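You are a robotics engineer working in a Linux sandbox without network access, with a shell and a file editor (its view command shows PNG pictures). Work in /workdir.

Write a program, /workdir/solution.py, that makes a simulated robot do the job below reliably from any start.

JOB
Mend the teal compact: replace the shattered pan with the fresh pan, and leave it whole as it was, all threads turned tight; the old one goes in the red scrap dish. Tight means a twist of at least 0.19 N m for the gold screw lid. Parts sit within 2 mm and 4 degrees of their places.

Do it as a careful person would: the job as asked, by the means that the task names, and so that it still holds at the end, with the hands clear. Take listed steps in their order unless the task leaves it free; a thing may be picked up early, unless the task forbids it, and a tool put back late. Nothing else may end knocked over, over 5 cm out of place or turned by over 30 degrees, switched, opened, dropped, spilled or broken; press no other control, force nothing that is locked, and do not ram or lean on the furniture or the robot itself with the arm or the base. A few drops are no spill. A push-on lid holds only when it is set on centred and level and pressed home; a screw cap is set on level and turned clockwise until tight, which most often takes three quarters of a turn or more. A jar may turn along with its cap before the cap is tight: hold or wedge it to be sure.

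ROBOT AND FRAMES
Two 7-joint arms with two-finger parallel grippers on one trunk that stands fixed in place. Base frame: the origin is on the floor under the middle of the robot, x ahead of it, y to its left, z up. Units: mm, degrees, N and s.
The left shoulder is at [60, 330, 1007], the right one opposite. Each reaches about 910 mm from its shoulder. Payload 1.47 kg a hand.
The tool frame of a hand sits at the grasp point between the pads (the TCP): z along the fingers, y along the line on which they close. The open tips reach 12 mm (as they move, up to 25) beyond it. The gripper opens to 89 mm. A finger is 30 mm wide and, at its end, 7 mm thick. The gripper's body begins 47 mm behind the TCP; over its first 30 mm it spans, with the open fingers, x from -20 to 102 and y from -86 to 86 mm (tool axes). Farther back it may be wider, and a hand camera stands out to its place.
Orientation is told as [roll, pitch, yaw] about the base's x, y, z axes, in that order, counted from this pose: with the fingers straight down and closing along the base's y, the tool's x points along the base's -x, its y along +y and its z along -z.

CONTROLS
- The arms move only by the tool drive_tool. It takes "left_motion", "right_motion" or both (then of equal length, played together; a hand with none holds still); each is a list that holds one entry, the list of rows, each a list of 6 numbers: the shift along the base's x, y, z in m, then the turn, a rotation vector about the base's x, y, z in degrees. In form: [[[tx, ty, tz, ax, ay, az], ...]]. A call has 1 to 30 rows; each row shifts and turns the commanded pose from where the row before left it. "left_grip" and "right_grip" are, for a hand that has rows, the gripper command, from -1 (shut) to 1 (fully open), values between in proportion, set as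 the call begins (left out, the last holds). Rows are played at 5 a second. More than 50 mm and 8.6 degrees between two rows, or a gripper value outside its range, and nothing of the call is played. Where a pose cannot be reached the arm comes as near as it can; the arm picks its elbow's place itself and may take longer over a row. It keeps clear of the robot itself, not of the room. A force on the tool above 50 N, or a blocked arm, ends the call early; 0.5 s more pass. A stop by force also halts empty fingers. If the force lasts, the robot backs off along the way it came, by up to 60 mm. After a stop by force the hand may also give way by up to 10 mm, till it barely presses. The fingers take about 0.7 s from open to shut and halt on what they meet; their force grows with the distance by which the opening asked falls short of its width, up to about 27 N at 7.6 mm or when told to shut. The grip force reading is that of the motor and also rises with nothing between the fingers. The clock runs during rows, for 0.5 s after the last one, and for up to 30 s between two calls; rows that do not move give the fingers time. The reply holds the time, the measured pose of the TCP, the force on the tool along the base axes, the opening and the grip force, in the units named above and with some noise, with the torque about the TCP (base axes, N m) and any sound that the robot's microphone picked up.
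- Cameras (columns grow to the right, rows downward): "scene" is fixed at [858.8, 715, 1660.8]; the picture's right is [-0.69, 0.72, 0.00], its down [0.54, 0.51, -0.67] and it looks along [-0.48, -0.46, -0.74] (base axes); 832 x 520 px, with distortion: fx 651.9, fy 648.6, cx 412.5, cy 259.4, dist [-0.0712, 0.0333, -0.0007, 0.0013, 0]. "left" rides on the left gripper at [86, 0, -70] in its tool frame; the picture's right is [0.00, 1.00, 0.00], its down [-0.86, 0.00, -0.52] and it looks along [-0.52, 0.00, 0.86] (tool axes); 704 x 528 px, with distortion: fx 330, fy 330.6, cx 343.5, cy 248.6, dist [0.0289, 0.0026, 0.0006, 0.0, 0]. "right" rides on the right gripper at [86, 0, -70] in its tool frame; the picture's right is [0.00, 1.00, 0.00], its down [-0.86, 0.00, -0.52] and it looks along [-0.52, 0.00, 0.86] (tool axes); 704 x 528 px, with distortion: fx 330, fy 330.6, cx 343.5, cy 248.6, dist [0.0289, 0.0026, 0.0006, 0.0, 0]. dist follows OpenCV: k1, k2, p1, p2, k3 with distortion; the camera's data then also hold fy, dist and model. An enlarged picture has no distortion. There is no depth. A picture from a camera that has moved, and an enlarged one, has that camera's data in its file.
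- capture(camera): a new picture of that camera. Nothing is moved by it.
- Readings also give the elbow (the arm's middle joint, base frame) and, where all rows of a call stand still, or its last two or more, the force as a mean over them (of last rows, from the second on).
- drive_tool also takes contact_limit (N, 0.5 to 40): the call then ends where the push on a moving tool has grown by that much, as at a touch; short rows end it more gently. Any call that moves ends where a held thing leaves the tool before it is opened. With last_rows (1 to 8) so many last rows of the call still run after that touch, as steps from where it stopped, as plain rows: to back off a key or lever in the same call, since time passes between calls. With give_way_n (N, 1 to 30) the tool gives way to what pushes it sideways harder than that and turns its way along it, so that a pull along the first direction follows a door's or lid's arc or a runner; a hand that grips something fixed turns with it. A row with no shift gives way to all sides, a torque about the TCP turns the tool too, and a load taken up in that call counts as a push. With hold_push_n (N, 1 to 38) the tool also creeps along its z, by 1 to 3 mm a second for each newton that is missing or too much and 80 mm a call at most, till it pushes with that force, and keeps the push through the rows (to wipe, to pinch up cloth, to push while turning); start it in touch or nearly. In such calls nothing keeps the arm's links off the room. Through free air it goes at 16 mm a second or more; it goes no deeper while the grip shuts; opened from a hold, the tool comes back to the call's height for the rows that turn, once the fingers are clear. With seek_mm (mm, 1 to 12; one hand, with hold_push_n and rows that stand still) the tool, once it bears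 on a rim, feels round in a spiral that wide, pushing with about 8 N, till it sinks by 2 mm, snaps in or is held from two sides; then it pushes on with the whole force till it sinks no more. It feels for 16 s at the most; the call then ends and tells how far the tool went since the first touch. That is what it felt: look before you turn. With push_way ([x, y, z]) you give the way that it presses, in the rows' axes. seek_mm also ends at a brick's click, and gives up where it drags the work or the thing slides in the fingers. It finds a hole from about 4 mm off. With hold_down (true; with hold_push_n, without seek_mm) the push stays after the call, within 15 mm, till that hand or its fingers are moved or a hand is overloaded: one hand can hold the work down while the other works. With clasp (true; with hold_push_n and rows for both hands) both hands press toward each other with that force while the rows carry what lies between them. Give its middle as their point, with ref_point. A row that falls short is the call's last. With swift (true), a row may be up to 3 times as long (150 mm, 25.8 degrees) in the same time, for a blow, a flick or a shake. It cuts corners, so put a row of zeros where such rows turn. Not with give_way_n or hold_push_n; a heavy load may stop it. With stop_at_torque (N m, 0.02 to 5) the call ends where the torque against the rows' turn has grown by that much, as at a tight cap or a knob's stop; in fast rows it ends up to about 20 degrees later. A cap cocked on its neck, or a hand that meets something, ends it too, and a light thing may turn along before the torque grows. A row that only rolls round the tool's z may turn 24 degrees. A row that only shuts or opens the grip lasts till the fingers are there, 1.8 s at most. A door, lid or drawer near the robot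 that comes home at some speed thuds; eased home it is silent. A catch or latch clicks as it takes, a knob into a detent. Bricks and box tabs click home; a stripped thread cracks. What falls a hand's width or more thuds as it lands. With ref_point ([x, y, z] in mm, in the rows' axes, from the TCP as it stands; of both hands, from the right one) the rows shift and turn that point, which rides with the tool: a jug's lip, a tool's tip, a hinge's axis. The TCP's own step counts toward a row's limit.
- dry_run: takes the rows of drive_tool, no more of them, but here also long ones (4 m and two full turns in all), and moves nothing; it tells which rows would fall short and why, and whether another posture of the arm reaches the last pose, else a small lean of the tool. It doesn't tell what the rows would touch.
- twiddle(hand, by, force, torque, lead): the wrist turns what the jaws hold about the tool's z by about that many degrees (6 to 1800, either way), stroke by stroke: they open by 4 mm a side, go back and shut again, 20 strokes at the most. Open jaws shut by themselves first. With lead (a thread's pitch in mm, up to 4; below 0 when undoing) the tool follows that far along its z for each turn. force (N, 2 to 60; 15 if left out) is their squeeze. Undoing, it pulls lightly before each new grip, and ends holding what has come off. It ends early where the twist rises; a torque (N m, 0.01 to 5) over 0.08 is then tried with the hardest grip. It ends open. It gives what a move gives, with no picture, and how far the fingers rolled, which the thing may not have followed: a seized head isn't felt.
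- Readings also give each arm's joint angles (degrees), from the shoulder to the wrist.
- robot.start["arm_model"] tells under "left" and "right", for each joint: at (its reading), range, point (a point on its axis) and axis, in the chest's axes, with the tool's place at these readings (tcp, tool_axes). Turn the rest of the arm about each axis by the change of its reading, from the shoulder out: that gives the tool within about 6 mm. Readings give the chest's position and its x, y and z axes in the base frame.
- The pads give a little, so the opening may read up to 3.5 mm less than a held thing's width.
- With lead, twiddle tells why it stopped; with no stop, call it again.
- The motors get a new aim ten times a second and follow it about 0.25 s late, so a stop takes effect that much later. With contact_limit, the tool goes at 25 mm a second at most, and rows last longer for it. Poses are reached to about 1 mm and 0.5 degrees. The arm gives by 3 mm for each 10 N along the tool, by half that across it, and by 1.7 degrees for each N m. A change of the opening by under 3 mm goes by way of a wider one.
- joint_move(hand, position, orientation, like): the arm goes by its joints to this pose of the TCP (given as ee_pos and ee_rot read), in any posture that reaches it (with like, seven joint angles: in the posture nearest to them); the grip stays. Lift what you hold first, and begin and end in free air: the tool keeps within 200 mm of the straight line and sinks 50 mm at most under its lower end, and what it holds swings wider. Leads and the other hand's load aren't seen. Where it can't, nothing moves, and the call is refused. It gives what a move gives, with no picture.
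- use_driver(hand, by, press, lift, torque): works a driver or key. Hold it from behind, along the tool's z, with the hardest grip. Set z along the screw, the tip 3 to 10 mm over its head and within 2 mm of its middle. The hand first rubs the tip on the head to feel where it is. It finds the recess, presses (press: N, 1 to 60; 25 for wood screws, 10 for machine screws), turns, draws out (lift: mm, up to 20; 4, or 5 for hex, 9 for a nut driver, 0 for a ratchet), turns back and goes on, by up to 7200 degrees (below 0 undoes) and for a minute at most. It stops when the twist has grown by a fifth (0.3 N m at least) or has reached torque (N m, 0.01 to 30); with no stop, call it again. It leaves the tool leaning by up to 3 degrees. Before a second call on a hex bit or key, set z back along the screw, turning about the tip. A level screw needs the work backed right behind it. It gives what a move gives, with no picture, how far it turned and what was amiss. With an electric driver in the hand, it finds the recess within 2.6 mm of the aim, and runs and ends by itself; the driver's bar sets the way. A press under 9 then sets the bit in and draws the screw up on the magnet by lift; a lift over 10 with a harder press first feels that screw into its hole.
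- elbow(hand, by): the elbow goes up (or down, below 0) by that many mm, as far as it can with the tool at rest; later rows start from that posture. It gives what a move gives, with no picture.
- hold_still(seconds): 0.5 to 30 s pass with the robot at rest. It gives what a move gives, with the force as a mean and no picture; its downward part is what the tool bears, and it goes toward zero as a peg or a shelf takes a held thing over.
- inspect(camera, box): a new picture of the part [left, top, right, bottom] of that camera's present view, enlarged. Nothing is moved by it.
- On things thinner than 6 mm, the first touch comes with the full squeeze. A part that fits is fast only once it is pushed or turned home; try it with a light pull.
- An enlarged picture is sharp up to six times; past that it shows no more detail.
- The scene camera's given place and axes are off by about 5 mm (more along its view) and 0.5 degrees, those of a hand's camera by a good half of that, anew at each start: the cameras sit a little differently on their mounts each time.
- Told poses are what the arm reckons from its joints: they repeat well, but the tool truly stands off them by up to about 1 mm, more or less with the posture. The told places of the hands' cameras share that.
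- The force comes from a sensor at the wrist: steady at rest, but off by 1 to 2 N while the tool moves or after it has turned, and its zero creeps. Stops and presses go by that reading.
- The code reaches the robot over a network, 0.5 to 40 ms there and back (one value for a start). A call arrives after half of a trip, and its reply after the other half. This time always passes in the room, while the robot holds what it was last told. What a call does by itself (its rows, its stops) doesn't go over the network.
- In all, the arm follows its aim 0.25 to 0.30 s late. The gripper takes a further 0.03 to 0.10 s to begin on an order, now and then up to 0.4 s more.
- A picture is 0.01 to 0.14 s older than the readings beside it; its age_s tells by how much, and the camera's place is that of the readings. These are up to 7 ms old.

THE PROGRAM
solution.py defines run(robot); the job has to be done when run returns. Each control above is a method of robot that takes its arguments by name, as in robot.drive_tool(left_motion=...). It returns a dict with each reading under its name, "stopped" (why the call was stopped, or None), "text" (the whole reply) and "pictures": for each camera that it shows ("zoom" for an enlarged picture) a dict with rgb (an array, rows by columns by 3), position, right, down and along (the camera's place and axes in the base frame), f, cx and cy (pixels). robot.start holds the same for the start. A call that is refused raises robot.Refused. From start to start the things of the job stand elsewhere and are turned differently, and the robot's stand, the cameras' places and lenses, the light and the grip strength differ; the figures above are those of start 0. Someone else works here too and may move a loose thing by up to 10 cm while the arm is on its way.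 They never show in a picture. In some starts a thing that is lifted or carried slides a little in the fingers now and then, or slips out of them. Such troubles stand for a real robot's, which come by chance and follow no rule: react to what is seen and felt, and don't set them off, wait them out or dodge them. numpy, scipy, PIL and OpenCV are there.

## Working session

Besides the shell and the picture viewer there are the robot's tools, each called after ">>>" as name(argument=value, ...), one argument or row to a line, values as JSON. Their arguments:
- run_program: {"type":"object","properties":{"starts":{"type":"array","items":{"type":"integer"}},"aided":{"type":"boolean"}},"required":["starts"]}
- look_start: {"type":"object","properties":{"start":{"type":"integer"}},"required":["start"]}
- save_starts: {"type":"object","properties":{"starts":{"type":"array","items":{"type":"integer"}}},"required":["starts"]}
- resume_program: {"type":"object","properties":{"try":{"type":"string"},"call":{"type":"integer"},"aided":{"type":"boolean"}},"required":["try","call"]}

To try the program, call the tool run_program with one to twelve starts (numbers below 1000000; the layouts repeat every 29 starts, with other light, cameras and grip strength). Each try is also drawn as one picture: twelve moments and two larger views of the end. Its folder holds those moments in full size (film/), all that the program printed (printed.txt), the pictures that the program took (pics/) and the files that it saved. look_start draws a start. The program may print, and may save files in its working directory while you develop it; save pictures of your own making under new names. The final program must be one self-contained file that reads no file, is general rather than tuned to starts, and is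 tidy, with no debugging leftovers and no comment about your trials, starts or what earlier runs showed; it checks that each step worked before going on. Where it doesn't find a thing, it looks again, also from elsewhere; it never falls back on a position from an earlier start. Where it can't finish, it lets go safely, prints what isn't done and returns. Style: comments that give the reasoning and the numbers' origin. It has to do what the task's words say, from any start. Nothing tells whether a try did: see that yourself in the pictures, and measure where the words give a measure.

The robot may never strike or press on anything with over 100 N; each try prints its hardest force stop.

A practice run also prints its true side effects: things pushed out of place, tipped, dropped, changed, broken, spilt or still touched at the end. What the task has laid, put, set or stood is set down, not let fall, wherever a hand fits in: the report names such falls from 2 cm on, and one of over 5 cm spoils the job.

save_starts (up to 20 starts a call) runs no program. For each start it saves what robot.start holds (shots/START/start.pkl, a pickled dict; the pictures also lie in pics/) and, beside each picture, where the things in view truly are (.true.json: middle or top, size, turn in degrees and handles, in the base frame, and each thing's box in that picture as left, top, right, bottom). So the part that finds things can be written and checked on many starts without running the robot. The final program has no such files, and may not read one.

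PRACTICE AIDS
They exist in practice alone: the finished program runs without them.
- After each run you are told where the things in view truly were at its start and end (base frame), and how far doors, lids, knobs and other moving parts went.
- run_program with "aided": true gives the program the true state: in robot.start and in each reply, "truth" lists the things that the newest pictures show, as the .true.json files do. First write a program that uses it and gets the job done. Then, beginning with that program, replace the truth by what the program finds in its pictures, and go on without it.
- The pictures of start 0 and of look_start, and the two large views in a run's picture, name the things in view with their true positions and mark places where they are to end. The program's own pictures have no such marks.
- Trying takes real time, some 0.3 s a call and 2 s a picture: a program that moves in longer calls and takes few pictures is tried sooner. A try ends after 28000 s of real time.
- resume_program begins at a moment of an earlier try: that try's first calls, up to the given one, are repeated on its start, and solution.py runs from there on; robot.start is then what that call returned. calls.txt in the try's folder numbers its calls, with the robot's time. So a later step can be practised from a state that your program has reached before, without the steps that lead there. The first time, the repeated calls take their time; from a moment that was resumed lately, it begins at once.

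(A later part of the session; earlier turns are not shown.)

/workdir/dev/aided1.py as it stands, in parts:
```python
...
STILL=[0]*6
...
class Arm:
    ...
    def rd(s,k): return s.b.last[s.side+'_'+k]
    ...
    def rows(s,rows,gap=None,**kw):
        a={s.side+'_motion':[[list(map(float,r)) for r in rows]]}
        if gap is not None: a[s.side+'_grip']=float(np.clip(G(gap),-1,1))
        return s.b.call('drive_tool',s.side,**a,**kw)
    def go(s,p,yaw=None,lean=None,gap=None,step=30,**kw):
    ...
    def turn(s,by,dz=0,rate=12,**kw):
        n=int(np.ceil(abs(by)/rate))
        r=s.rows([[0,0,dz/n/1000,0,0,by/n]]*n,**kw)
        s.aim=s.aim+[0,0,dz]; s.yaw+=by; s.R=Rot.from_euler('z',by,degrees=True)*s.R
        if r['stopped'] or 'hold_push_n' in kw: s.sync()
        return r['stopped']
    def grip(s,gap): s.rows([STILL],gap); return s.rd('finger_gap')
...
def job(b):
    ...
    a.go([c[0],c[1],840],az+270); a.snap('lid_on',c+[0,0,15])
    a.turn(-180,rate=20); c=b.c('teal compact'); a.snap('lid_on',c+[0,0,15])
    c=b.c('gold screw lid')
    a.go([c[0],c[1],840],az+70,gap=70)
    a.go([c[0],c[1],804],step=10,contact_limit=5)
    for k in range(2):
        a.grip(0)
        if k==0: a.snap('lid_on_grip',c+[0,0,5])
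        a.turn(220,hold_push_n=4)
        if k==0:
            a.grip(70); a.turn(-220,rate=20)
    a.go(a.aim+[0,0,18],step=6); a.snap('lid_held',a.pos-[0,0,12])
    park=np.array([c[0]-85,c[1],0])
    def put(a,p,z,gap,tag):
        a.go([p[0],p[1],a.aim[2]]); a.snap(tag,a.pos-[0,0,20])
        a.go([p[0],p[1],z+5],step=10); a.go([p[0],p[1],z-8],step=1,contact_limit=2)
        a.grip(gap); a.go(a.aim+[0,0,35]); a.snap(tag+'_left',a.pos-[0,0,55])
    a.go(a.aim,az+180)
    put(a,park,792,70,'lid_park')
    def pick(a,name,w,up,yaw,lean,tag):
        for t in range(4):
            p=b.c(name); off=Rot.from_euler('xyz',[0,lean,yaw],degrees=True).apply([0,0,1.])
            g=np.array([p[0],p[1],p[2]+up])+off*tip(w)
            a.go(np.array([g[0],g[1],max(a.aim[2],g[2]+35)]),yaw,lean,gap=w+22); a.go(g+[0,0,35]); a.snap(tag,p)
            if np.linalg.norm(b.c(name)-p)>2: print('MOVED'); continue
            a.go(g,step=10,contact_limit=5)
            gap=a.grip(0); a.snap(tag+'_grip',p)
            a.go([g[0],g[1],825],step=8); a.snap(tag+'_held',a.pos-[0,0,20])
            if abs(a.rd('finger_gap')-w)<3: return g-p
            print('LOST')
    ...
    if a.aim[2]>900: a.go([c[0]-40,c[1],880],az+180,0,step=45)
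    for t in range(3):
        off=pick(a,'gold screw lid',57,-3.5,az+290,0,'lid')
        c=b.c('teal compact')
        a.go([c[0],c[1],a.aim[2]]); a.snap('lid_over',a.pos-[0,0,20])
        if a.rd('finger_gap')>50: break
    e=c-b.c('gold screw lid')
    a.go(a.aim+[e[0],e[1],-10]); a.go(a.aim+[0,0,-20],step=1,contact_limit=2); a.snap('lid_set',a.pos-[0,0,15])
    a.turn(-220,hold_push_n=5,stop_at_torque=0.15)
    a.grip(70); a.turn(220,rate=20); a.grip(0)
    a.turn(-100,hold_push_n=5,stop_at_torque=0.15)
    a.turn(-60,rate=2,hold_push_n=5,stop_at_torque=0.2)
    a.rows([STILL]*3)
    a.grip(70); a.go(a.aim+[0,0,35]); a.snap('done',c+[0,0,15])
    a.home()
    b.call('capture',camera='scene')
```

View /workdir/runs/012_start0/film.png

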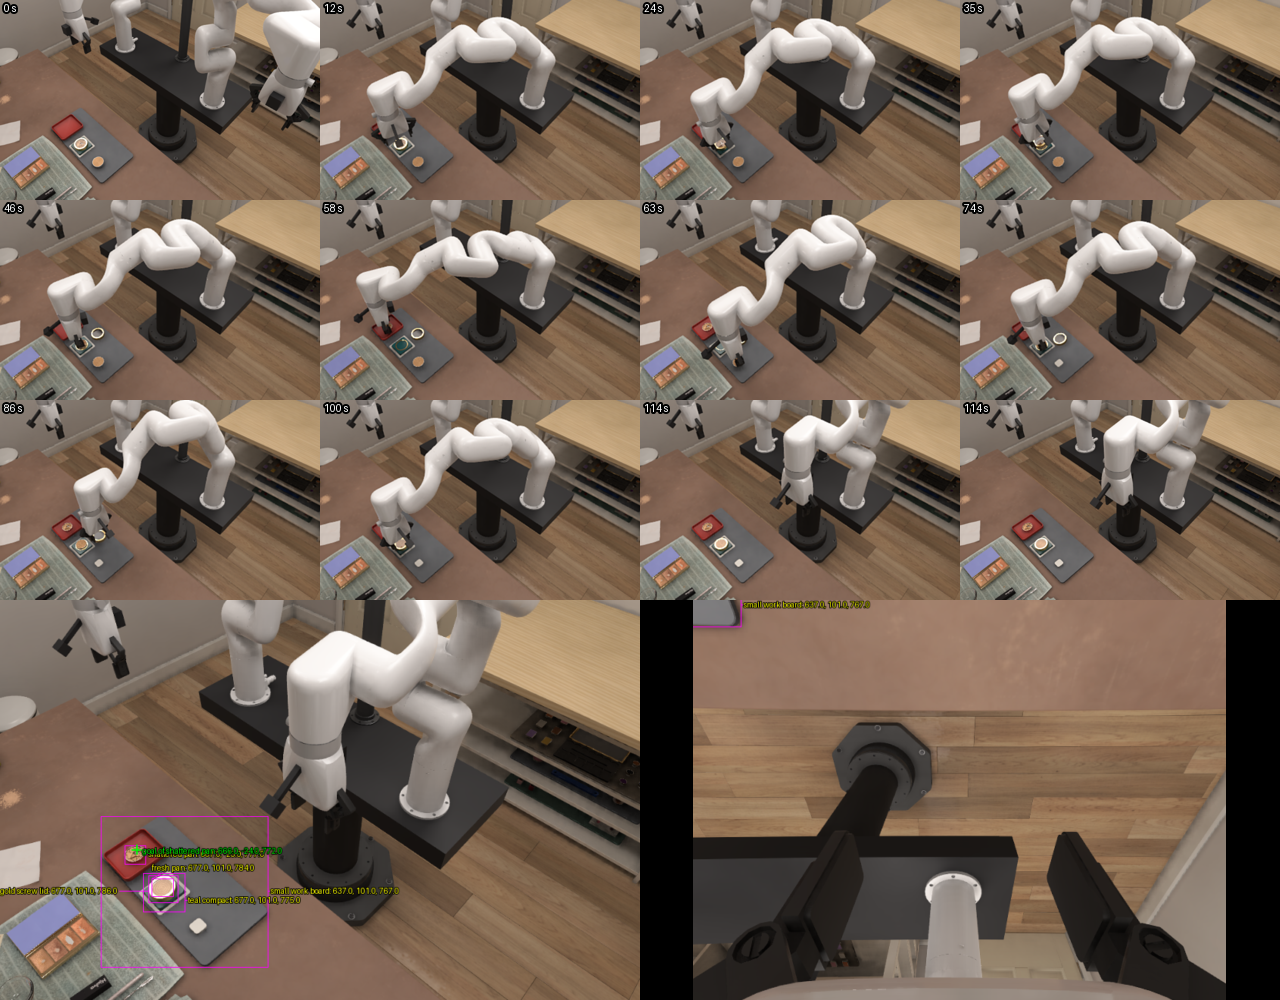

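```bash
cd /workdir; cat runs/012_start1/printed.txt | cut -c1-230 | sed -n '5,22p;40,75p'
```

```text
8 drive r 15.1 [677.1, -49.2, 840.9] [-0.2, -0.1, 114.4] F [-0.2, 0.6, 0.4] T -0.01 gap 88.7 j [29 50 -7 65  6 66 87] [] []
11 drive r 16.3 [677.2, -49.6, 840.4] [-0.2, -0.1, 94.2] F [0.1, 0.3, 0.4] T 0.0 gap 70.0 j [ 31  50 -11  65   9  66 106] [] []
12 drive r 18.3 [677.6, -49.7, 805.0] [-0.2, -0.1, 94.3] F [0.1, 0.1, 0.2] T 0.0 gap 70.0 j [ 31  52 -11  66  10  62 106] [] []
13 drive r 19.9 [677.6, -49.8, 805.2] [-0.2, -0.2, 94.3] F [0.1, -0.1, 0.0] T -0.01 gap 56.3 j [ 31  52 -11  66  10  62 105] [] []
16 drive r 24.4 [677.7, -49.6, 806.7] [0.0, 0.3, -45.4] F [-2.2, 0.3, 5.3] T -0.05 gap 56.0 j [  8  56  28  65 -25  65 -99] ['screw [678.0, -50.0, 787.0] y125.0 t0'] []
17 drive r 25.8 [677.7, -49.6, 806.7] [-0.1, 0.2, -45.4] F [0.0, 0.0, -0.1] T 0.0 gap 70.4 j [  8  56  28  65 -25  65 -99] [] []
18 drive r 28.6 [677.4, -50.6, 802.9] [0.0, -0.1, 94.1] F [0.1, 0.1, 0.0] T 0.0 gap 70.4 j [ 32  53 -12  66  11  62 105] [] []
19 drive r 30.1 [677.4, -50.4, 803.0] [0.0, -0.1, 94.3] F [-0.3, 0.1, 0.2] T 0.0 gap 56.3 j [ 32  53 -12  66  11  62 105] [] []
20 drive r 34.5 [677.9, -49.1, 804.3] [0.2, 0.1, -45.3] F [-2.5, -0.7, 5.0] T -0.04 gap 56.3 j [  9  56  27  65 -24  64 -99] ['screw [678.0, -50.0, 788.0] y-15.0 t0'] []
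21 drive r 35.7 [677.4, -49.9, 818.7] [-0.2, -0.2, -45.3] F [-0.1, 0.0, -0.6] T 0.0 gap 56.3 j [  9  54  27  64 -24  66 -99] ['screw [678.0, -51.0, 803.0] y-15.0 t0'] []
24 drive r 39.2 [677.3, -49.6, 819.0] [-0.2, 0.1, -155.8] F [-0.2, 0.3, 0.0] T 0.01 gap 56.3 j [20 51  8 66 -6 63  3] ['screw [677.0, -50.0, 803.0] y-125.0 t0'] []
25 drive r 40.3 [593.1, -50.4, 818.8] [-0.2, 0.1, -155.7] F [0.1, 0.2, 0.0] T 0.0 gap 56.3 j [20 35  9 94 -6 51  7] ['screw [593.0, -51.0, 803.0] y-125.0 t0'] []
28 drive r 41.6 [592.7, -50.1, 797.2] [-0.2, 0.1, -155.7] F [-0.1, 0.3, 0.1] T 0.0 gap 56.3 j [21 37  8 95 -6 49  7] ['screw [593.0, -51.0, 781.0] y-125.0 t0'] []
29 drive r 44.0 [593.4, -50.3, 790.7] [-0.2, 0.1, -155.7] F [0.0, 0.0, 0.2] T 0.01 gap 56.3 j [21 38  8 95 -7 48  7] ['screw [593.0, -51.0, 775.0] y-125.0 t0'] ['stopped in row 9 (right hand): the force on the tool changed by as m
30 drive r 45.0 [593.3, -50.3, 790.7] [-0.2, 0.1, -155.7] F [0.0, 0.0, -0.1] T 0.01 gap 70.4 j [21 38  8 95 -7 48  7] [] []
31 drive r 46.0 [592.7, -49.8, 825.2] [0.2, 0.1, -155.7] F [-0.1, -0.2, -0.4] T 0.0 gap 70.4 j [21 34  9 94 -6 52  8] [] []
-- shattered pan right 0
34 drive r 47.4 [677.5, -49.5, 842.5] [0.2, 0.0, -160.5] F [0.1, 0.0, 0.1] T 0.0 gap 65.5 j [20 50  7 64 -6 66  8] [] []
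65 drive l 77.5 [676.2, 65.5, 803.9] [-0.2, 4.1, 152.4] F [0.1, -0.1, 0.1] T 0.0 gap 43.6 j [ 16  47  11  77 -10  53   1] ['fresh [678.0, 64.0, 780.0] y-90.0 t1'] []
68 drive l 78.8 [676.8, 65.9, 825.3] [-0.2, 4.1, 152.4] F [0.1, -0.2, -0.1] T -0.01 gap 43.6 j [16 46 11 76 -9 55  0] ['fresh [679.0, 65.0, 802.0] y-90.0 t1'] []
71 drive l 80.3 [675.9, -49.5, 824.9] [-0.1, 4.1, 152.3] F [0.0, -0.2, -0.1] T -0.01 gap 43.6 j [ 27  61  10  48 -10  67   8] ['fresh [677.0, -51.0, 801.0] y-90.0 t1'] []
74 drive l 81.4 [676.3, -49.0, 813.3] [0.0, 4.1, 152.3] F [0.2, -0.1, 0.3] T -0.01 gap 43.6 j [ 27  62  10  49 -10  66   8] ['fresh [678.0, -50.0, 790.0] y-90.0 t1'] []
75 drive l 83.7 [676.5, -49.5, 808.0] [0.0, 4.1, 152.3] F [0.4, 0.4, 0.3] T -0.02 gap 43.6 j [ 27  62  10  49 -10  65   8] ['fresh [678.0, -51.0, 784.0] y-90.0 t1'] ['stopped in row 9 (left hand): the force on the tool changed by 
76 drive l 84.7 [676.5, -49.5, 807.9] [0.0, 4.1, 152.3] F [0.1, 0.4, -0.1] T -0.01 gap 57.6 j [ 27  62  10  49 -10  65   8] ['fresh [678.0, -50.0, 784.0] y-90.0 t0'] []
77 drive l 85.6 [675.8, -50.1, 843.0] [0.1, 4.1, 152.3] F [0.2, -0.1, -0.5] T 0.0 gap 57.6 j [ 27  60  10  47 -10  70   8] [] []
80 drive l 86.7 [676.6, -49.8, 881.8] [0.1, 4.1, 152.3] F [0.0, 0.3, -0.8] T 0.0 gap 57.6 j [ 28  60  10  40 -10  76   7] [] []
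81 drive l 89.5 [458.9, 330.5, 1036.4] [0.3, 0.0, -180.0] F [0.0, -0.3, -0.6] T 0.0 gap 57.6 j [  2 -16  -2 122   0  74   0] [] []
82 drive r 92.0 [638.1, -49.5, 879.0] [0.0, 0.0, -155.7] F [-0.4, -0.2, -0.2] T 0.01 gap 57.6 j [18 39 11 77 -8 65  6] [] []
83 drive r 95.7 [593.2, -50.9, 880.4] [-0.2, 0.0, -45.4] F [-0.1, -0.6, -0.4] T 0.01 gap 78.5 j [  3  34  32  90 -20  62 -95] [] []
84 drive r 97.5 [593.0, -51.5, 827.8] [-0.2, 0.0, -45.4] F [-0.3, -0.6, -0.4] T 0.01 gap 78.5 j [  4  38  30  93 -22  56 -94] [] []
87 drive r 99.6 [592.7, -51.4, 792.8] [-0.2, 0.0, -45.4] F [-0.1, 0.0, 0.0] T 0.0 gap 78.5 j [  4  41  29  94 -24  52 -92] [] []
88 drive r 101.1 [592.6, -51.9, 792.9] [-0.2, 0.0, -45.4] F [0.0, 0.0, 0.0] T 0.01 gap 56.0 j [  4  41  29  94 -24  52 -93] ['screw [592.0, -52.0, 775.0] y-125.0 t0'] []
91 drive r 102.8 [592.3, -52.2, 825.1] [-0.2, 0.1, -45.4] F [-0.3, 0.2, -0.3] T -0.01 gap 56.0 j [  4  38  30  93 -22  55 -94] ['screw [592.0, -52.0, 807.0] y-125.0 t0'] []
94 drive r 104.2 [678.0, -50.5, 825.1] [-0.2, 0.0, -45.4] F [-0.1, 0.0, -0.2] T 0.01 gap 56.0 j [   9   54   27   64  -23   67 -100] ['screw [678.0, -51.0, 807.0] y-125.0 t0'] []
97 drive r 105.3 [677.4, -49.9, 814.3] [-0.2, 0.1, -45.4] F [-0.1, -0.2, -0.5] T 0.0 gap 56.0 j [  9  55  26  64 -24  66 -99] ['screw [677.0, -50.0, 796.0] y-125.0 t0'] []
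98 drive r 107.9 [677.9, -49.8, 806.4] [-0.1, 0.1, -45.4] F [0.1, -0.1, 0.4] T 0.0 gap 56.0 j [  9  55  26  65 -24  65 -99] ['fresh [677.0, -50.0, 784.0] y-90.0 t0', 'screw [678.0, -50.0, 788.0] y-125.0 t0'] ['stopped in row 11 (r
101 drive r 112.4 [677.8, -48.9, 804.7] [-0.2, 0.0, 94.4] F [-1.5, 0.3, 5.0] T 0.05 gap 56.0 j [ 32  53 -13  66  12  62 104] ['fresh [678.0, -50.0, 784.0] y-91.0 t0', 'screw [678.0, -50.0, 787.0] y14.0 t0'] []
102 drive r 113.8 [677.7, -48.9, 804.7] [-0.2, 0.0, 94.4] F [0.0, 0.2, 0.2] T 0.01 gap 70.4 j [ 32  53 -13  66  12  62 104] [] []
103 drive r 116.6 [677.0, -49.8, 801.5] [0.0, -0.2, -45.1] F [-0.2, -0.1, 0.1] T 0.0 gap 70.4 j [  9  55  26  66 -24  64 -99] [] []
104 drive r 118.1 [677.5, -49.9, 801.7] [0.0, -0.3, -45.4] F [-0.4, 0.0, -0.1] T 0.01 gap 56.3 j [  9  55  26  66 -24  64 -99] [] []
105 drive r 120.8 [677.8, -49.7, 800.9] [-0.1, -0.1, -144.5] F [0.1, 0.2, 0.2] T -0.01 gap 56.3 j [20 53  8 66 -7 62 -8] ['screw [678.0, -50.0, 786.0] y-84.0 t0', 'shatt [667.0, -175.0, 777.0] y-89.0 t0'] ['stopped in row 9 (right
106 drive r 121.8 [677.6, -49.4, 800.9] [0.0, 0.0, -146.1] F [0.2, 0.6, 1.2] T -0.02 gap 56.3 j [20 53  8 66 -7 62 -6] [] ['stopped in row 3 (right hand): the torque grew by the amount asked; the commanded pose is now the measured
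107 drive r 123.0 [677.6, -49.4, 800.9] [0.0, 0.0, -146.1] F [0.5, 0.6, 0.3] T -0.02 gap 56.3 j [20 53  8 66 -7 62 -6] [] []
108 drive r 124.0 [677.5, -49.4, 800.9] [0.0, 0.0, -146.1] F [0.1, 0.1, 0.2] T 0.0 gap 69.7 j [20 53  8 66 -7 62 -6] [] []
109 drive r 124.9 [677.8, -49.5, 835.1] [0.0, 0.0, -146.1] F [-0.1, 0.3, -0.1] T 0.0 gap 69.7 j [20 51  8 64 -7 66 -6] [] []
112 drive r 126.0 [677.4, -49.1, 875.7] [0.0, 0.0, -146.0] F [0.2, 0.4, 0.2] T 0.0 gap 69.7 j [20 48  8 61 -6 71 -7] [] []
113 drive r 128.5 [458.9, -331.3, 1037.3] [-0.3, 0.0, -179.9] F [0.2, -0.4, 0.3] T -0.01 gap 69.7 j [  2 -15  -2 121   0  74   0] [] []
```

```bash
cd /workdir; python3 - <<'E'
s=open('dev/aided1.py').read()
s=s.replace("""        a.turn(220,hold_push_n=4)
        if k==0:
            a.grip(70); a.turn(-220,rate=20)""","""        a.go(a.aim-[0,0,1.2]); a.turn(220,dz=1.5 if k==0 else 1.0)
        if k==0:
            a.grip(70); a.turn(-220,dz=1.2,rate=20)""")
s=s.replace("""    a.turn(-220,hold_push_n=5,stop_at_torque=0.15)
    a.grip(70); a.turn(220,rate=20); a.grip(0)
    a.turn(-100,hold_push_n=5,stop_at_torque=0.15)
    a.turn(-60,rate=2,hold_push_n=5,stop_at_torque=0.2)
    a.rows([STILL]*3)
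""","""    a.go(a.aim-[0,0,1.5]); a.turn(-220,dz=-1.5,stop_at_torque=0.15)
    a.grip(70); a.turn(220,dz=1.5,rate=20); a.grip(0); a.go(a.aim-[0,0,1.5])
    a.turn(-180,dz=-1.2,rate=6,stop_at_torque=0.1)
    a.go(a.aim-[0,0,1])
    for i in range(20):
        a.turn(-2)
        if a.rd('torque')[2]>0.27: break
""")
s=s.replace("gap=w+22","gap=w+14")
open('dev/aided1.py','w').write(s)
E
cp dev/aided1.py solution.py
```

```text
(no output)
```

>>> run_program(
  starts=[2,3,5,6,7,8],
  aided=true,
)

```text
start 2: the program ran to its end; ended at 117 s after 116 calls; force stops 0; side effects: none; picture: runs/013_start2/film.png
truly, at the start (base frame, mm): fresh pan middle [628.0, 65.0, 780.0], turned -90.0 degrees; gold screw lid middle [628.0, -50.0, 786.0], turned -90.0 degrees; shattered pan middle [628.0, -50.0, 784.0], turned -90.0 degrees; scrap dish top [616.0, -175.0, 772.0], turned -90.0 degrees; red scrap dish middle [616.0, -175.0, 776.0], turned -90.0 degrees; small work board middle [588.0, -50.0, 767.0], turned -90.0 degrees; teal compact middle [628.0, -50.0, 775.0], turned -90.0 degrees
truly, at the end (base frame, mm): fresh pan middle [628.0, -50.0, 784.0], turned -91.0 degrees; gold screw lid middle [628.0, -50.0, 786.0], turned -115.0 degrees; shattered pan middle [616.0, -176.0, 777.0], turned -89.0 degrees; scrap dish top [616.0, -175.0, 772.0], turned -90.0 degrees; red scrap dish middle [616.0, -175.0, 776.0], turned -90.0 degrees; small work board middle [588.0, -50.0, 767.0], turned -90.0 degrees; teal compact middle [628.0, -50.0, 775.0], turned -91.0 degrees
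truly, parts that move: palette lid turns from 0 (shut) to 180 (open) degrees: 180 at the start, 180 to 180 on the way, 180 at the end
, 788.0] y-123.0 t0'] ['stopped in row 9 (right hand): the force on the tool changed by as much as was asked; the commanded pose now l']
97 drive r 91.1 [627.8, -50.0, 808.2] [0.1, 0.3, -43.5] F [-0.1, -0.2, 2.3] T 0.0 gap 56.0 j [  6  45  27  83 -22  57 -98] [] []
98 drive r 95.4 [628.0, -49.9, 806.9] [-0.3, 0.1, 96.3] F [1.5, 1.3, 2.7] T 0.03 gap 56.0 j [ 37  42 -15  84  12  54 103] ['screw [628.0, -50.0, 787.0] y17.0 t0'] []
99 drive r 96.4 [627.8, -49.9, 804.7] [-0.3, 0.1, 96.3] F [0.1, -0.2, 0.0] T 0.0 gap 70.4 j [ 37  43 -14  84  12  54 103] [] []
100 drive r 99.2 [628.1, -50.4, 806.5] [0.2, 0.1, -43.6] F [0.2, 0.3, 0.2] T -0.01 gap 70.4 j [  6  45  28  84 -23  57 -97] [] []
101 drive r 100.7 [628.1, -50.0, 806.5] [0.1, 0.0, -43.6] F [0.2, -0.1, -0.3] T 0.0 gap 56.3 j [  6  45  27  84 -23  57 -97] [] []
102 drive r 101.5 [628.2, -50.0, 806.4] [0.2, 0.1, -43.6] F [-1.4, -0.9, 3.3] T 0.02 gap 56.3 j [  6  45  27  84 -23  57 -97] [] []
103 drive r 106.3 [627.6, -49.9, 805.5] [0.3, 0.2, -167.0] F [0.0, 0.3, 0.8] T -0.14 gap 56.3 j [23 42  4 84 -4 54 15] ['screw [628.0, -50.0, 786.0] y-106.0 t0'] ['stopped in row 22 (right hand): the torque grew by the amount asked; the commanded pose is now the measured on']
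104 drive r 107.1 [627.6, -49.9, 805.5] [0.3, 0.2, -166.8] F [-0.5, 0.2, 2.3] T -0.21 gap 56.3 j [23 42  4 84 -4 54 15] [] []
105 drive r 107.9 [627.6, -49.9, 805.4] [0.2, 0.2, -168.2] F [0.0, -0.4, 2.9] T 0.05 gap 56.3 j [24 42  4 84 -3 54 17] [] []
106 drive r 108.7 [627.6, -49.9, 805.4] [0.3, 0.2, -169.8] F [-0.4, -1.0, 2.9] T 0.2 gap 56.3 j [24 42  3 84 -3 54 18] [] []
107 drive r 109.4 [627.6, -49.9, 805.4] [0.1, 0.1, -171.9] F [0.4, -0.8, 2.6] T 0.24 gap 56.3 j [24 42  3 84 -3 54 20] [] []
108 drive r 110.2 [627.6, -49.9, 805.4] [0.2, 0.2, -174.1] F [-0.5, -0.6, 2.9] T 0.26 gap 56.3 j [24 42  3 84 -2 54 22] [] []
109 drive r 111.0 [627.6, -49.9, 805.4] [0.2, 0.3, -175.6] F [-0.4, -0.4, 3.0] T 0.28 gap 56.3 j [25 42  2 84 -2 54 23] [] []
110 drive r 111.9 [627.8, -50.1, 803.7] [-0.1, 0.4, -176.5] F [0.1, -0.1, 0.2] T -0.01 gap 69.4 j [25 42  2 85 -2 53 24] [] []
111 drive r 112.9 [627.8, -49.9, 839.5] [-0.1, 0.4, -176.5] F [0.0, 0.0, -0.4] T -0.01 gap 69.4 j [24 39  2 84 -2 57 24] [] []
114 drive r 114.0 [627.3, -49.9, 879.2] [-0.1, 0.4, -176.5] F [-0.3, -0.1, 0.0] T -0.01 gap 69.4 j [24 36  2 81 -2 62 24] [] []
115 drive r 117.1 [461.0, -329.4, 1037.1] [-0.3, 0.2, -179.3] F [-0.3, -0.1, 0.1] T 0.0 gap 69.4 j [  9 -15  -8 121  -2  74   1] [] []

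start 3: the program ran to its end; ended at 124 s after 118 calls; force stops 0; side effects: none; picture: runs/013_start3/film.png
truly, at the start (base frame, mm): fresh pan middle [628.0, 165.0, 780.0], turned -90.0 degrees; gold screw lid middle [628.0, 50.0, 786.0], turned -90.0 degrees; shattered pan middle [628.0, 50.0, 784.0], turned -90.0 degrees; scrap dish top [616.0, -75.0, 772.0], turned -90.0 degrees; small work board middle [588.0, 50.0, 767.0], turned -90.0 degrees; red scrap dish middle [616.0, -75.0, 776.0], turned -90.0 degrees; teal compact middle [628.0, 50.0, 775.0], turned -90.0 degrees
truly, at the end (base frame, mm): fresh pan middle [628.0, 51.0, 784.0], turned -90.0 degrees; gold screw lid middle [628.0, 51.0, 786.0], turned -112.0 degrees; shattered pan middle [617.0, -72.0, 777.0], turned -90.0 degrees; scrap dish top [616.0, -74.0, 772.0], turned -90.0 degrees; red scrap dish middle [616.0, -74.0, 776.0], turned -90.0 degrees; small work board middle [588.0, 51.0, 767.0], turned -90.0 degrees; teal compact middle [628.0, 51.0, 775.0], turned -91.0 degrees
truly, parts that move: palette lid turns from 0 (shut) to 180 (open) degrees: 180 at the start, 180 to 180 on the way, 180 at the end
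, -72.0, 777.0] y-90.0 t0'] []
99 drive l 100.6 [626.8, 49.6, 804.1] [-0.1, 0.3, 43.5] F [-0.2, -0.1, 0.0] T -0.01 gap 69.5 j [  2  47  34  83 -28  58 -94] [] []
100 drive l 103.5 [629.1, 51.4, 803.7] [-0.1, 0.0, -95.8] F [-0.1, -0.3, -0.2] T -0.01 gap 69.5 j [ 33  42  -9  84   8  54 106] [] []
101 drive l 105.0 [628.8, 51.3, 803.8] [-0.1, 0.0, -96.3] F [0.0, -0.2, -0.3] T 0.0 gap 56.9 j [ 33  42  -9  84   8  54 106] ['fresh [629.0, 51.0, 784.0] y-89.0 t0'] []
102 drive l 105.8 [628.9, 51.2, 803.7] [-0.1, 0.0, -96.3] F [-1.7, 0.7, 3.0] T 0.0 gap 56.9 j [ 33  42  -9  84   8  54 106] [] []
103 drive l 111.8 [628.8, 49.7, 802.9] [0.0, 0.4, 144.4] F [0.6, -0.5, 0.8] T -0.11 gap 56.9 j [ 16  43  14  84 -11  54  -3] ['fresh [628.0, 51.0, 784.0] y-88.0 t0', 'screw [628.0, 51.0, 786.0] y-99.0 t0'] ['stopped in row 22 (left hand): the torque grew by the amount asked; the commanded pose is now the measured one']
104 drive l 112.5 [628.8, 49.7, 802.9] [-0.1, 0.4, 144.4] F [-0.2, -0.1, 2.4] T -0.11 gap 56.9 j [ 16  43  14  84 -11  54  -3] [] []
105 drive l 113.3 [628.8, 49.7, 802.8] [-0.1, 0.3, 143.0] F [-0.6, -0.1, 2.9] T 0.07 gap 56.9 j [ 16  43  14  84 -12  54  -4] [] []
106 drive l 114.0 [628.8, 49.6, 802.8] [-0.2, 0.3, 141.0] F [-0.1, -0.5, 3.0] T 0.17 gap 56.9 j [ 16  43  14  84 -12  54  -6] [] []
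107 drive l 114.8 [628.8, 49.6, 802.7] [-0.2, 0.3, 138.9] F [-0.3, -0.1, 2.8] T 0.21 gap 56.9 j [ 15  43  14  84 -12  54  -8] [] []
108 drive l 115.6 [628.7, 49.5, 802.7] [-0.2, 0.3, 137.2] F [-0.4, -0.1, 2.8] T 0.23 gap 56.9 j [ 15  43  15  84 -12  54  -9] [] []
109 drive l 116.3 [628.7, 49.5, 802.7] [-0.2, 0.2, 135.2] F [-0.3, -0.1, 3.1] T 0.26 gap 56.9 j [ 15  43  15  84 -13  54 -11] [] []
110 drive l 117.1 [628.7, 49.5, 802.7] [-0.2, 0.2, 133.1] F [-0.6, -0.2, 3.1] T 0.27 gap 56.9 j [ 15  43  16  84 -13  54 -13] [] []
111 drive l 117.8 [628.7, 49.5, 802.7] [-0.2, 0.2, 131.3] F [-0.5, -0.1, 3.1] T 0.31 gap 56.9 j [ 14  43  16  84 -13  54 -15] [] []
112 drive l 118.8 [628.6, 49.4, 801.7] [-0.2, 0.2, 130.9] F [-0.1, -0.3, 0.0] T 0.01 gap 69.5 j [ 14  43  16  84 -14  54 -15] [] []
113 drive l 119.8 [628.2, 50.0, 837.1] [-0.2, 0.3, 130.9] F [-0.3, -0.1, 0.1] T 0.0 gap 69.5 j [ 14  40  16  83 -13  58 -16] [] []
116 drive l 120.9 [628.5, 49.2, 876.8] [-0.1, 0.2, 130.8] F [0.1, -0.2, -0.3] T 0.0 gap 69.5 j [ 14  38  17  80 -12  63 -16] [] []
117 drive l 124.0 [459.4, 329.2, 1036.9] [0.0, 0.1, -179.5] F [0.1, -0.1, 0.1] T 0.01 gap 69.5 j [ -5 -16   4 121   1  74   0] [] []

start 5: the program ran to its end; ended at 135 s after 124 calls; force stops 0; side effects: none; picture: runs/013_start5/film.png
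truly, at the start (base frame, mm): fresh pan middle [678.0, 115.0, 780.0], turned -90.0 degrees; gold screw lid middle [678.0, 0.0, 786.0], turned -90.0 degrees; shattered pan middle [678.0, 0.0, 784.0], turned -90.0 degrees; scrap dish top [666.0, -125.0, 772.0], turned -90.0 degrees; small work board middle [638.0, 0.0, 767.0], turned -90.0 degrees; teal compact middle [678.0, 0.0, 775.0], turned -90.0 degrees; red scrap dish middle [666.0, -125.0, 776.0], turned -90.0 degrees
truly, at the end (base frame, mm): fresh pan middle [679.0, -1.0, 784.0], turned -90.0 degrees; gold screw lid middle [678.0, 0.0, 786.0], turned -113.0 degrees; shattered pan middle [666.0, -125.0, 777.0], turned -90.0 degrees; scrap dish top [666.0, -125.0, 772.0], turned -90.0 degrees; red scrap dish middle [666.0, -125.0, 776.0], turned -90.0 degrees
truly, parts that move: palette lid turns from 0 (shut) to 180 (open) degrees: 180 at the start, 180 to 180 on the way, 180 at the end
 [0.1, -0.1, -98.0] F [-0.1, -0.4, -0.1] T 0.0 gap 69.8 j [ 33  60  -9  54   9  67 107] [] []
107 drive l 116.4 [678.0, -0.7, 804.7] [-0.2, 0.2, -98.0] F [0.0, 0.3, 0.4] T -0.01 gap 56.6 j [ 33  60  -9  52   9  68 107] [] []
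108 drive l 117.2 [677.8, -0.6, 804.5] [0.1, 0.1, -98.0] F [-0.8, 0.3, 2.9] T 0.01 gap 56.6 j [ 33  60  -9  53   9  68 107] ['fresh [678.0, 0.0, 784.0] y-90.0 t0'] []
109 drive l 122.4 [677.3, 0.7, 803.8] [0.2, -0.1, 141.9] F [-1.0, 0.5, 1.1] T -0.14 gap 56.6 j [23 60 10 53 -9 68 -6] ['fresh [678.0, -1.0, 784.0] y-89.0 t0', 'screw [678.0, 0.0, 786.0] y-100.0 t0', 'shatt [666.0, -125.0, 777.0] y-90.0 t0'] ['stopped in row 22 (left hand): the torque grew by the amount asked; the commanded pose is now the measured one']
110 drive l 123.1 [677.3, 0.8, 803.8] [0.2, -0.1, 142.0] F [-0.9, 0.3, 2.0] T -0.11 gap 56.6 j [23 60 10 53 -9 68 -6] [] []
111 drive l 123.9 [677.4, 0.7, 803.8] [0.2, -0.1, 140.6] F [0.0, -0.1, 2.4] T 0.05 gap 56.6 j [ 23  60  10  53 -10  68  -8] ['fresh [679.0, -1.0, 784.0] y-90.0 t0', 'screw [678.0, -1.0, 786.0] y-101.0 t0', 'teal [678.0, -1.0, 775.0] y-91.0 t0'] []
112 drive l 124.7 [677.4, 0.9, 803.7] [0.2, -0.1, 138.7] F [-0.4, 0.2, 2.2] T 0.17 gap 56.6 j [ 23  60  11  53 -10  68  -9] ['screw [678.0, 0.0, 786.0] y-103.0 t0', 'teal [678.0, 0.0, 775.0] y-91.0 t0'] []
113 drive l 125.4 [677.4, 0.9, 803.7] [0.2, -0.1, 136.6] F [-0.2, -0.1, 2.8] T 0.19 gap 56.6 j [ 22  60  11  53 -10  68 -11] [] []
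114 drive l 126.2 [677.5, 0.9, 803.7] [0.2, -0.1, 134.6] F [0.0, -0.2, 2.7] T 0.23 gap 56.6 j [ 22  60  12  53 -10  68 -13] [] []
115 drive l 127.0 [677.5, 1.0, 803.7] [0.2, -0.1, 132.7] F [-0.5, 0.0, 2.8] T 0.26 gap 56.6 j [ 22  60  12  53 -11  68 -15] [] []
116 drive l 127.7 [677.5, 1.0, 803.7] [0.2, -0.1, 130.7] F [-0.2, 0.2, 2.6] T 0.27 gap 56.6 j [ 22  60  12  53 -11  68 -17] [] []
117 drive l 128.5 [677.5, 1.0, 803.7] [0.2, -0.1, 128.9] F [0.0, 0.1, 2.6] T 0.29 gap 56.6 j [ 22  60  12  53 -11  68 -18] [] []
118 drive l 129.4 [677.6, 0.8, 802.3] [0.1, -0.2, 128.4] F [0.0, -0.2, 0.1] T 0.0 gap 70.6 j [ 22  60  12  53 -12  68 -19] [] []
119 drive l 130.4 [678.2, 0.8, 838.1] [0.1, -0.1, 128.4] F [0.2, 0.0, -0.2] T 0.01 gap 70.6 j [ 22  58  13  51 -11  72 -19] [] []
122 drive l 131.4 [677.4, 1.1, 877.1] [0.1, -0.1, 128.3] F [0.0, -0.1, -0.5] T 0.0 gap 70.6 j [ 23  57  13  46 -11  78 -20] [] []
123 drive l 134.8 [461.3, 328.6, 1036.6] [0.2, -0.1, -179.7] F [0.1, -0.1, -0.2] T 0.01 gap 70.6 j [  0 -15   0 121   0  74   0] [] []

start 6: the program ran to its end; ended at 122 s after 118 calls; force stops 0; side effects: none; picture: runs/013_start6/film.png
truly, at the start (base frame, mm): fresh pan middle [678.0, 215.0, 780.0], turned -90.0 degrees; gold screw lid middle [678.0, 100.0, 786.0], turned -90.0 degrees; shattered pan middle [678.0, 100.0, 784.0], turned -90.0 degrees; scrap dish top [666.0, -25.0, 772.0], turned -90.0 degrees; red scrap dish middle [666.0, -25.0, 776.0], turned -90.0 degrees; small work board middle [638.0, 100.0, 767.0], turned -90.0 degrees; teal compact middle [678.0, 100.0, 775.0], turned -90.0 degrees
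truly, at the end (base frame, mm): fresh pan middle [677.0, 100.0, 784.0], turned -91.0 degrees; gold screw lid middle [677.0, 101.0, 786.0], turned -113.0 degrees; shattered pan middle [666.0, -24.0, 777.0], turned -90.0 degrees; scrap dish top [666.0, -24.0, 772.0], turned -90.0 degrees; small work board middle [637.0, 101.0, 767.0], turned -90.0 degrees; teal compact middle [677.0, 101.0, 775.0], turned -91.0 degrees
truly, parts that move: palette lid turns from 0 (shut) to 180 (open) degrees: 180 at the start, 180 to 180 on the way, 180 at the end
1, -90.4] F [-0.6, 0.6, 1.6] T 0.01 gap 56.6 j [ 29  48 -12  75  11  58 104] [] []
103 drive l 110.4 [677.7, 99.5, 802.5] [0.3, 0.3, 149.9] F [1.8, -1.3, 0.6] T -0.16 gap 56.6 j [ 12  48  12  75 -10  58  -4] ['fresh [677.0, 101.0, 784.0] y-90.0 t0', 'screw [677.0, 101.0, 786.0] y-100.0 t0', 'shatt [666.0, -24.0, 777.0] y-90.0 t0', 'teal [677.0, 101.0, 775.0] y-90.0 t0', 'work [637.0, 101.0, 767.0] y-90.0 t0', 'scrap [666.0, -24.0, 776.0] y-90.0 t0'] ['stopped in row 21 (left hand): the torque grew by the amount asked; the commanded pose is now the measured one']
104 drive l 111.2 [677.6, 99.5, 802.5] [0.1, 0.4, 150.2] F [0.5, -0.5, 2.1] T -0.15 gap 56.6 j [ 12  48  12  75 -10  58  -4] [] []
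105 drive l 112.0 [677.8, 99.1, 802.6] [0.1, 0.6, 148.9] F [2.3, -2.1, 1.6] T 0.14 gap 56.6 j [ 12  48  12  75 -10  58  -5] ['fresh [677.0, 100.0, 784.0] y-91.0 t0'] []
106 drive l 112.9 [677.8, 99.0, 802.7] [0.0, 0.5, 146.6] F [2.1, -2.0, 2.2] T 0.18 gap 56.6 j [ 12  48  12  75 -11  58  -7] ['fresh [677.0, 100.0, 784.0] y-91.0 t1', 'screw [677.0, 101.0, 786.0] y-104.0 t1', 'teal [677.0, 101.0, 775.0] y-91.0 t1'] []
107 drive l 113.6 [677.7, 99.1, 802.7] [0.1, 0.7, 144.8] F [2.6, -1.9, 2.1] T 0.2 gap 56.6 j [ 12  48  13  75 -11  57  -9] [] []
108 drive l 114.4 [677.6, 98.9, 802.6] [0.1, 0.2, 143.2] F [0.4, -0.6, 2.3] T 0.23 gap 56.6 j [ 12  48  13  74 -11  58 -11] ['fresh [677.0, 100.0, 784.0] y-91.0 t0', 'screw [677.0, 101.0, 786.0] y-107.0 t0', 'teal [677.0, 101.0, 775.0] y-91.0 t0'] []
109 drive l 115.2 [677.5, 99.0, 802.6] [0.1, 0.4, 141.1] F [2.2, -1.9, 2.2] T 0.25 gap 56.6 j [ 11  48  13  75 -11  58 -12] [] []
110 drive l 116.0 [677.4, 98.9, 802.6] [0.1, 0.5, 139.1] F [1.3, -2.6, 2.1] T 0.27 gap 56.6 j [ 11  48  14  75 -12  58 -14] ['screw [677.0, 101.0, 786.0] y-111.0 t1'] []
111 drive l 116.8 [677.4, 98.9, 802.5] [0.0, 0.5, 137.0] F [1.4, -2.2, 2.5] T 0.3 gap 56.6 j [ 11  48  14  75 -12  58 -16] [] []
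112 drive l 117.7 [678.2, 99.7, 801.3] [0.0, 0.5, 136.4] F [0.0, -0.2, -0.2] T 0.0 gap 69.9 j [ 11  48  14  75 -12  58 -17] ['screw [677.0, 101.0, 786.0] y-113.0 t0'] []
113 drive l 118.7 [677.1, 100.2, 836.0] [0.0, 0.5, 136.5] F [-0.3, -0.1, -0.2] T -0.01 gap 69.5 j [ 11  46  15  74 -12  62 -17] [] []
116 drive l 119.8 [677.9, 100.0, 877.4] [0.0, 0.6, 136.4] F [-0.2, -0.2, 0.0] T 0.0 gap 69.9 j [ 11  43  15  71 -11  67 -18] [] []
117 drive l 122.0 [459.2, 329.9, 1035.9] [0.2, 0.3, -179.6] F [-0.1, -0.3, -0.3] T -0.01 gap 69.5 j [ -6 -16   5 122   2  74  -1] [] []

start 7: the program ran to its end; ended at 139 s after 123 calls; force stops 0; side effects: none; picture: runs/013_start7/film.png
truly, at the start (base frame, mm): fresh pan middle [678.0, 65.0, 780.0], turned -90.0 degrees; gold screw lid middle [678.0, -50.0, 786.0], turned -90.0 degrees; shattered pan middle [678.0, -50.0, 784.0], turned -90.0 degrees; scrap dish top [666.0, -175.0, 772.0], turned -90.0 degrees; red scrap dish middle [666.0, -175.0, 776.0], turned -90.0 degrees; small work board middle [638.0, -50.0, 767.0], turned -90.0 degrees
truly, at the end (base frame, mm): fresh pan middle [678.0, -50.0, 784.0], turned -91.0 degrees; gold screw lid middle [678.0, -50.0, 786.0], turned -114.0 degrees; shattered pan middle [667.0, -175.0, 777.0], turned -89.0 degrees; scrap dish top [666.0, -175.0, 772.0], turned -90.0 degrees; red scrap dish middle [666.0, -175.0, 776.0], turned -90.0 degrees; small work board middle [638.0, -50.0, 767.0], turned -90.0 degrees; teal compact middle [678.0, -50.0, 775.0], turned -91.0 degrees
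truly, parts that move: palette lid turns from 0 (shut) to 180 (open) degrees: 180 at the start, 180 to 180 on the way, 180 at the end
.2] [0.2, 0.0, -45.6] F [-0.7, -0.6, 1.8] T 0.0 gap 56.4 j [  8  56  28  65 -26  65 -98] [] []
104 drive r 116.4 [678.1, -49.5, 804.7] [0.1, 0.0, 94.4] F [0.9, 1.1, 2.9] T 0.02 gap 56.4 j [ 31  53 -11  65  10  63 105] ['fresh [678.0, -50.0, 784.0] y-91.0 t0', 'screw [678.0, -50.0, 787.0] y18.0 t0'] []
105 drive r 117.4 [678.3, -49.5, 802.6] [0.1, 0.0, 94.3] F [0.0, -0.2, 0.2] T -0.01 gap 70.5 j [ 31  53 -11  65  10  62 105] [] []
106 drive r 120.1 [678.4, -50.2, 804.5] [0.1, 0.3, -45.5] F [-0.1, -0.1, -0.1] T 0.0 gap 70.5 j [  8  56  27  65 -24  65 -99] [] []
107 drive r 121.8 [678.2, -50.1, 804.1] [0.1, 0.4, -45.6] F [-0.1, 0.1, -0.1] T 0.0 gap 56.7 j [  8  56  27  65 -24  65 -99] [] []
108 drive r 122.6 [678.2, -50.1, 804.1] [0.1, 0.4, -45.6] F [-1.5, -0.8, 3.3] T 0.01 gap 56.7 j [  8  56  27  65 -24  65 -99] [] []
109 drive r 127.5 [678.2, -50.2, 803.4] [0.0, 0.2, -166.9] F [0.2, 0.1, 1.5] T -0.18 gap 56.7 j [21 52  5 66 -5 61 14] ['screw [678.0, -50.0, 786.0] y-103.0 t0'] ['stopped in row 22 (right hand): the torque grew by the amount asked; the commanded pose is now the measured on']
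110 drive r 128.3 [678.2, -50.2, 803.3] [0.0, 0.2, -166.9] F [-0.4, -0.3, 2.5] T -0.19 gap 56.7 j [21 52  5 66 -5 61 14] [] []
111 drive r 129.0 [678.3, -50.2, 803.3] [0.0, 0.3, -168.5] F [0.3, -0.5, 2.8] T 0.05 gap 56.7 j [21 52  5 66 -5 61 15] [] []
112 drive r 129.8 [678.2, -50.2, 803.3] [0.0, 0.2, -170.0] F [-0.1, -1.0, 3.1] T 0.19 gap 56.7 j [22 52  5 66 -4 61 16] [] []
113 drive r 130.6 [678.2, -50.2, 803.3] [0.1, 0.3, -172.2] F [0.0, -0.8, 3.0] T 0.22 gap 56.7 j [22 52  4 66 -4 61 19] [] []
114 drive r 131.4 [678.2, -50.2, 803.3] [0.1, 0.3, -174.0] F [0.0, -0.6, 3.1] T 0.25 gap 56.7 j [22 52  4 66 -4 61 20] [] []
115 drive r 132.1 [678.2, -50.2, 803.3] [0.1, 0.3, -175.8] F [-0.1, -0.7, 3.1] T 0.26 gap 56.7 j [22 52  4 66 -4 61 22] [] []
116 drive r 132.9 [678.2, -50.2, 803.3] [0.1, 0.3, -177.8] F [0.1, -0.8, 3.0] T 0.28 gap 56.7 j [22 52  3 66 -3 61 24] [] []
117 drive r 133.9 [677.9, -50.1, 802.0] [0.1, 0.3, -178.3] F [0.0, -0.1, 0.4] T -0.02 gap 69.6 j [22 52  3 66 -3 61 24] [] []
118 drive r 134.9 [678.6, -50.1, 838.2] [0.0, 0.3, -178.3] F [0.2, -0.2, -0.1] T -0.01 gap 69.6 j [22 50  3 64 -3 65 24] [] []
121 drive r 136.0 [678.3, -49.8, 877.5] [0.0, 0.3, -178.3] F [-0.1, -0.3, 0.2] T -0.01 gap 69.6 j [22 48  3 61 -3 70 24] [] []
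122 drive r 138.5 [460.4, -330.4, 1037.1] [-0.2, 0.2, -179.7] F [0.3, 0.0, 0.5] T -0.01 gap 69.6 j [  6 -16  -5 121  -1  74   1] [] []

start 8: the program ran to its end; ended at 122 s after 118 calls; force stops 0; side effects: none; picture: runs/013_start8/film.png
truly, at the start (base frame, mm): fresh pan middle [628.0, 65.0, 780.0], turned -90.0 degrees; gold screw lid middle [628.0, -50.0, 786.0], turned -90.0 degrees; shattered pan middle [628.0, -50.0, 784.0], turned -90.0 degrees; scrap dish top [616.0, -175.0, 772.0], turned -90.0 degrees; red scrap dish middle [616.0, -175.0, 776.0], turned -90.0 degrees; small work board middle [588.0, -50.0, 767.0], turned -90.0 degrees; teal compact middle [628.0, -50.0, 775.0], turned -90.0 degrees
truly, at the end (base frame, mm): fresh pan middle [628.0, -51.0, 784.0], turned -91.0 degrees; gold screw lid middle [628.0, -51.0, 786.0], turned -112.0 degrees; shattered pan middle [616.0, -175.0, 777.0], turned -89.0 degrees; scrap dish top [616.0, -176.0, 772.0], turned -90.0 degrees; red scrap dish middle [616.0, -176.0, 776.0], turned -90.0 degrees; small work board middle [588.0, -51.0, 767.0], turned -90.0 degrees; teal compact middle [628.0, -51.0, 775.0], turned -91.0 degrees
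truly, parts that move: palette lid turns from 0 (shut) to 180 (open) degrees: 180 at the start, 180 to 180 on the way, 180 at the end
[]
98 drive r 96.0 [628.2, -50.6, 805.0] [0.0, 0.0, 96.0] F [-1.0, 0.0, 4.2] T 0.04 gap 56.3 j [ 36  43 -14  84  11  55 104] ['screw [628.0, -51.0, 787.0] y19.0 t0'] []
99 drive r 97.4 [628.0, -50.7, 804.8] [0.0, 0.0, 95.9] F [-0.1, 0.0, 0.1] T 0.0 gap 70.3 j [ 36  43 -14  84  11  55 104] [] []
100 drive r 100.2 [628.3, -50.2, 804.2] [-0.1, -0.1, -43.9] F [0.0, -0.2, 0.1] T 0.02 gap 70.3 j [  6  46  28  83 -24  57 -96] [] []
101 drive r 101.7 [628.3, -50.2, 803.8] [-0.1, -0.1, -43.9] F [-0.4, 0.1, 0.2] T 0.0 gap 56.3 j [  6  46  28  83 -24  57 -96] [] []
102 drive r 102.5 [628.3, -50.2, 803.7] [-0.1, -0.1, -43.9] F [-1.0, -0.5, 2.2] T 0.0 gap 56.3 j [  6  46  28  83 -24  57 -97] [] []
103 drive r 109.0 [627.8, -50.0, 803.2] [-0.2, 0.0, -161.5] F [0.7, 0.4, 0.7] T -0.12 gap 56.3 j [22 42  6 84 -5 54 10] ['screw [628.0, -51.0, 786.0] y-98.0 t0'] ['stopped in row 21 (right hand): the torque grew by the amount asked; the commanded pose is now the measured on']
104 drive r 109.8 [627.9, -49.9, 803.1] [-0.2, 0.0, -161.3] F [-0.5, -0.5, 2.3] T -0.04 gap 56.3 j [22 42  6 84 -5 54 10] [] []
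105 drive r 110.6 [628.0, -49.9, 803.1] [-0.2, 0.0, -162.9] F [-0.1, -0.6, 2.6] T 0.08 gap 56.3 j [22 42  6 84 -4 54 12] [] []
106 drive r 111.4 [628.0, -49.9, 803.1] [-0.2, 0.0, -165.0] F [-0.3, -1.0, 2.6] T 0.14 gap 56.3 j [22 42  5 84 -4 54 14] [] []
107 drive r 112.1 [627.9, -49.9, 803.1] [-0.2, 0.0, -166.8] F [-0.3, -0.8, 2.6] T 0.17 gap 56.3 j [22 42  5 84 -4 54 15] [] []
108 drive r 112.9 [627.9, -49.9, 803.1] [-0.2, 0.0, -169.0] F [-0.4, -0.3, 2.6] T 0.21 gap 56.3 j [23 42  4 84 -4 54 17] [] []
109 drive r 113.7 [627.9, -49.9, 803.1] [-0.2, 0.0, -170.9] F [-0.2, -0.3, 2.8] T 0.23 gap 56.3 j [23 42  4 84 -3 54 19] [] []
110 drive r 114.5 [627.9, -49.9, 803.1] [-0.2, 0.0, -172.7] F [-0.1, -0.7, 2.6] T 0.26 gap 56.3 j [23 42  4 84 -3 54 20] [] []
111 drive r 115.2 [627.9, -49.9, 803.1] [-0.2, 0.0, -174.7] F [-0.2, -1.0, 2.5] T 0.28 gap 56.3 j [24 42  3 84 -3 54 22] [] []
112 drive r 116.2 [628.2, -50.0, 801.8] [-0.2, 0.0, -175.2] F [-0.1, -0.1, 0.0] T 0.0 gap 69.7 j [24 42  3 84 -2 54 23] [] []
113 drive r 117.2 [628.1, -49.8, 837.1] [-0.2, 0.0, -175.2] F [0.2, -0.4, -0.3] T 0.0 gap 69.7 j [24 39  3 83 -2 58 23] [] []
116 drive r 118.3 [628.4, -50.3, 876.7] [-0.2, 0.0, -175.2] F [0.1, -0.4, -0.4] T 0.01 gap 69.7 j [24 37  4 81 -2 63 22] [] []
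117 drive r 121.5 [460.8, -329.6, 1037.4] [0.1, 0.0, -179.8] F [0.1, -0.4, 0.1] T 0.0 gap 69.7 j [  8 -15  -7 121  -2  74   2] [] []
```

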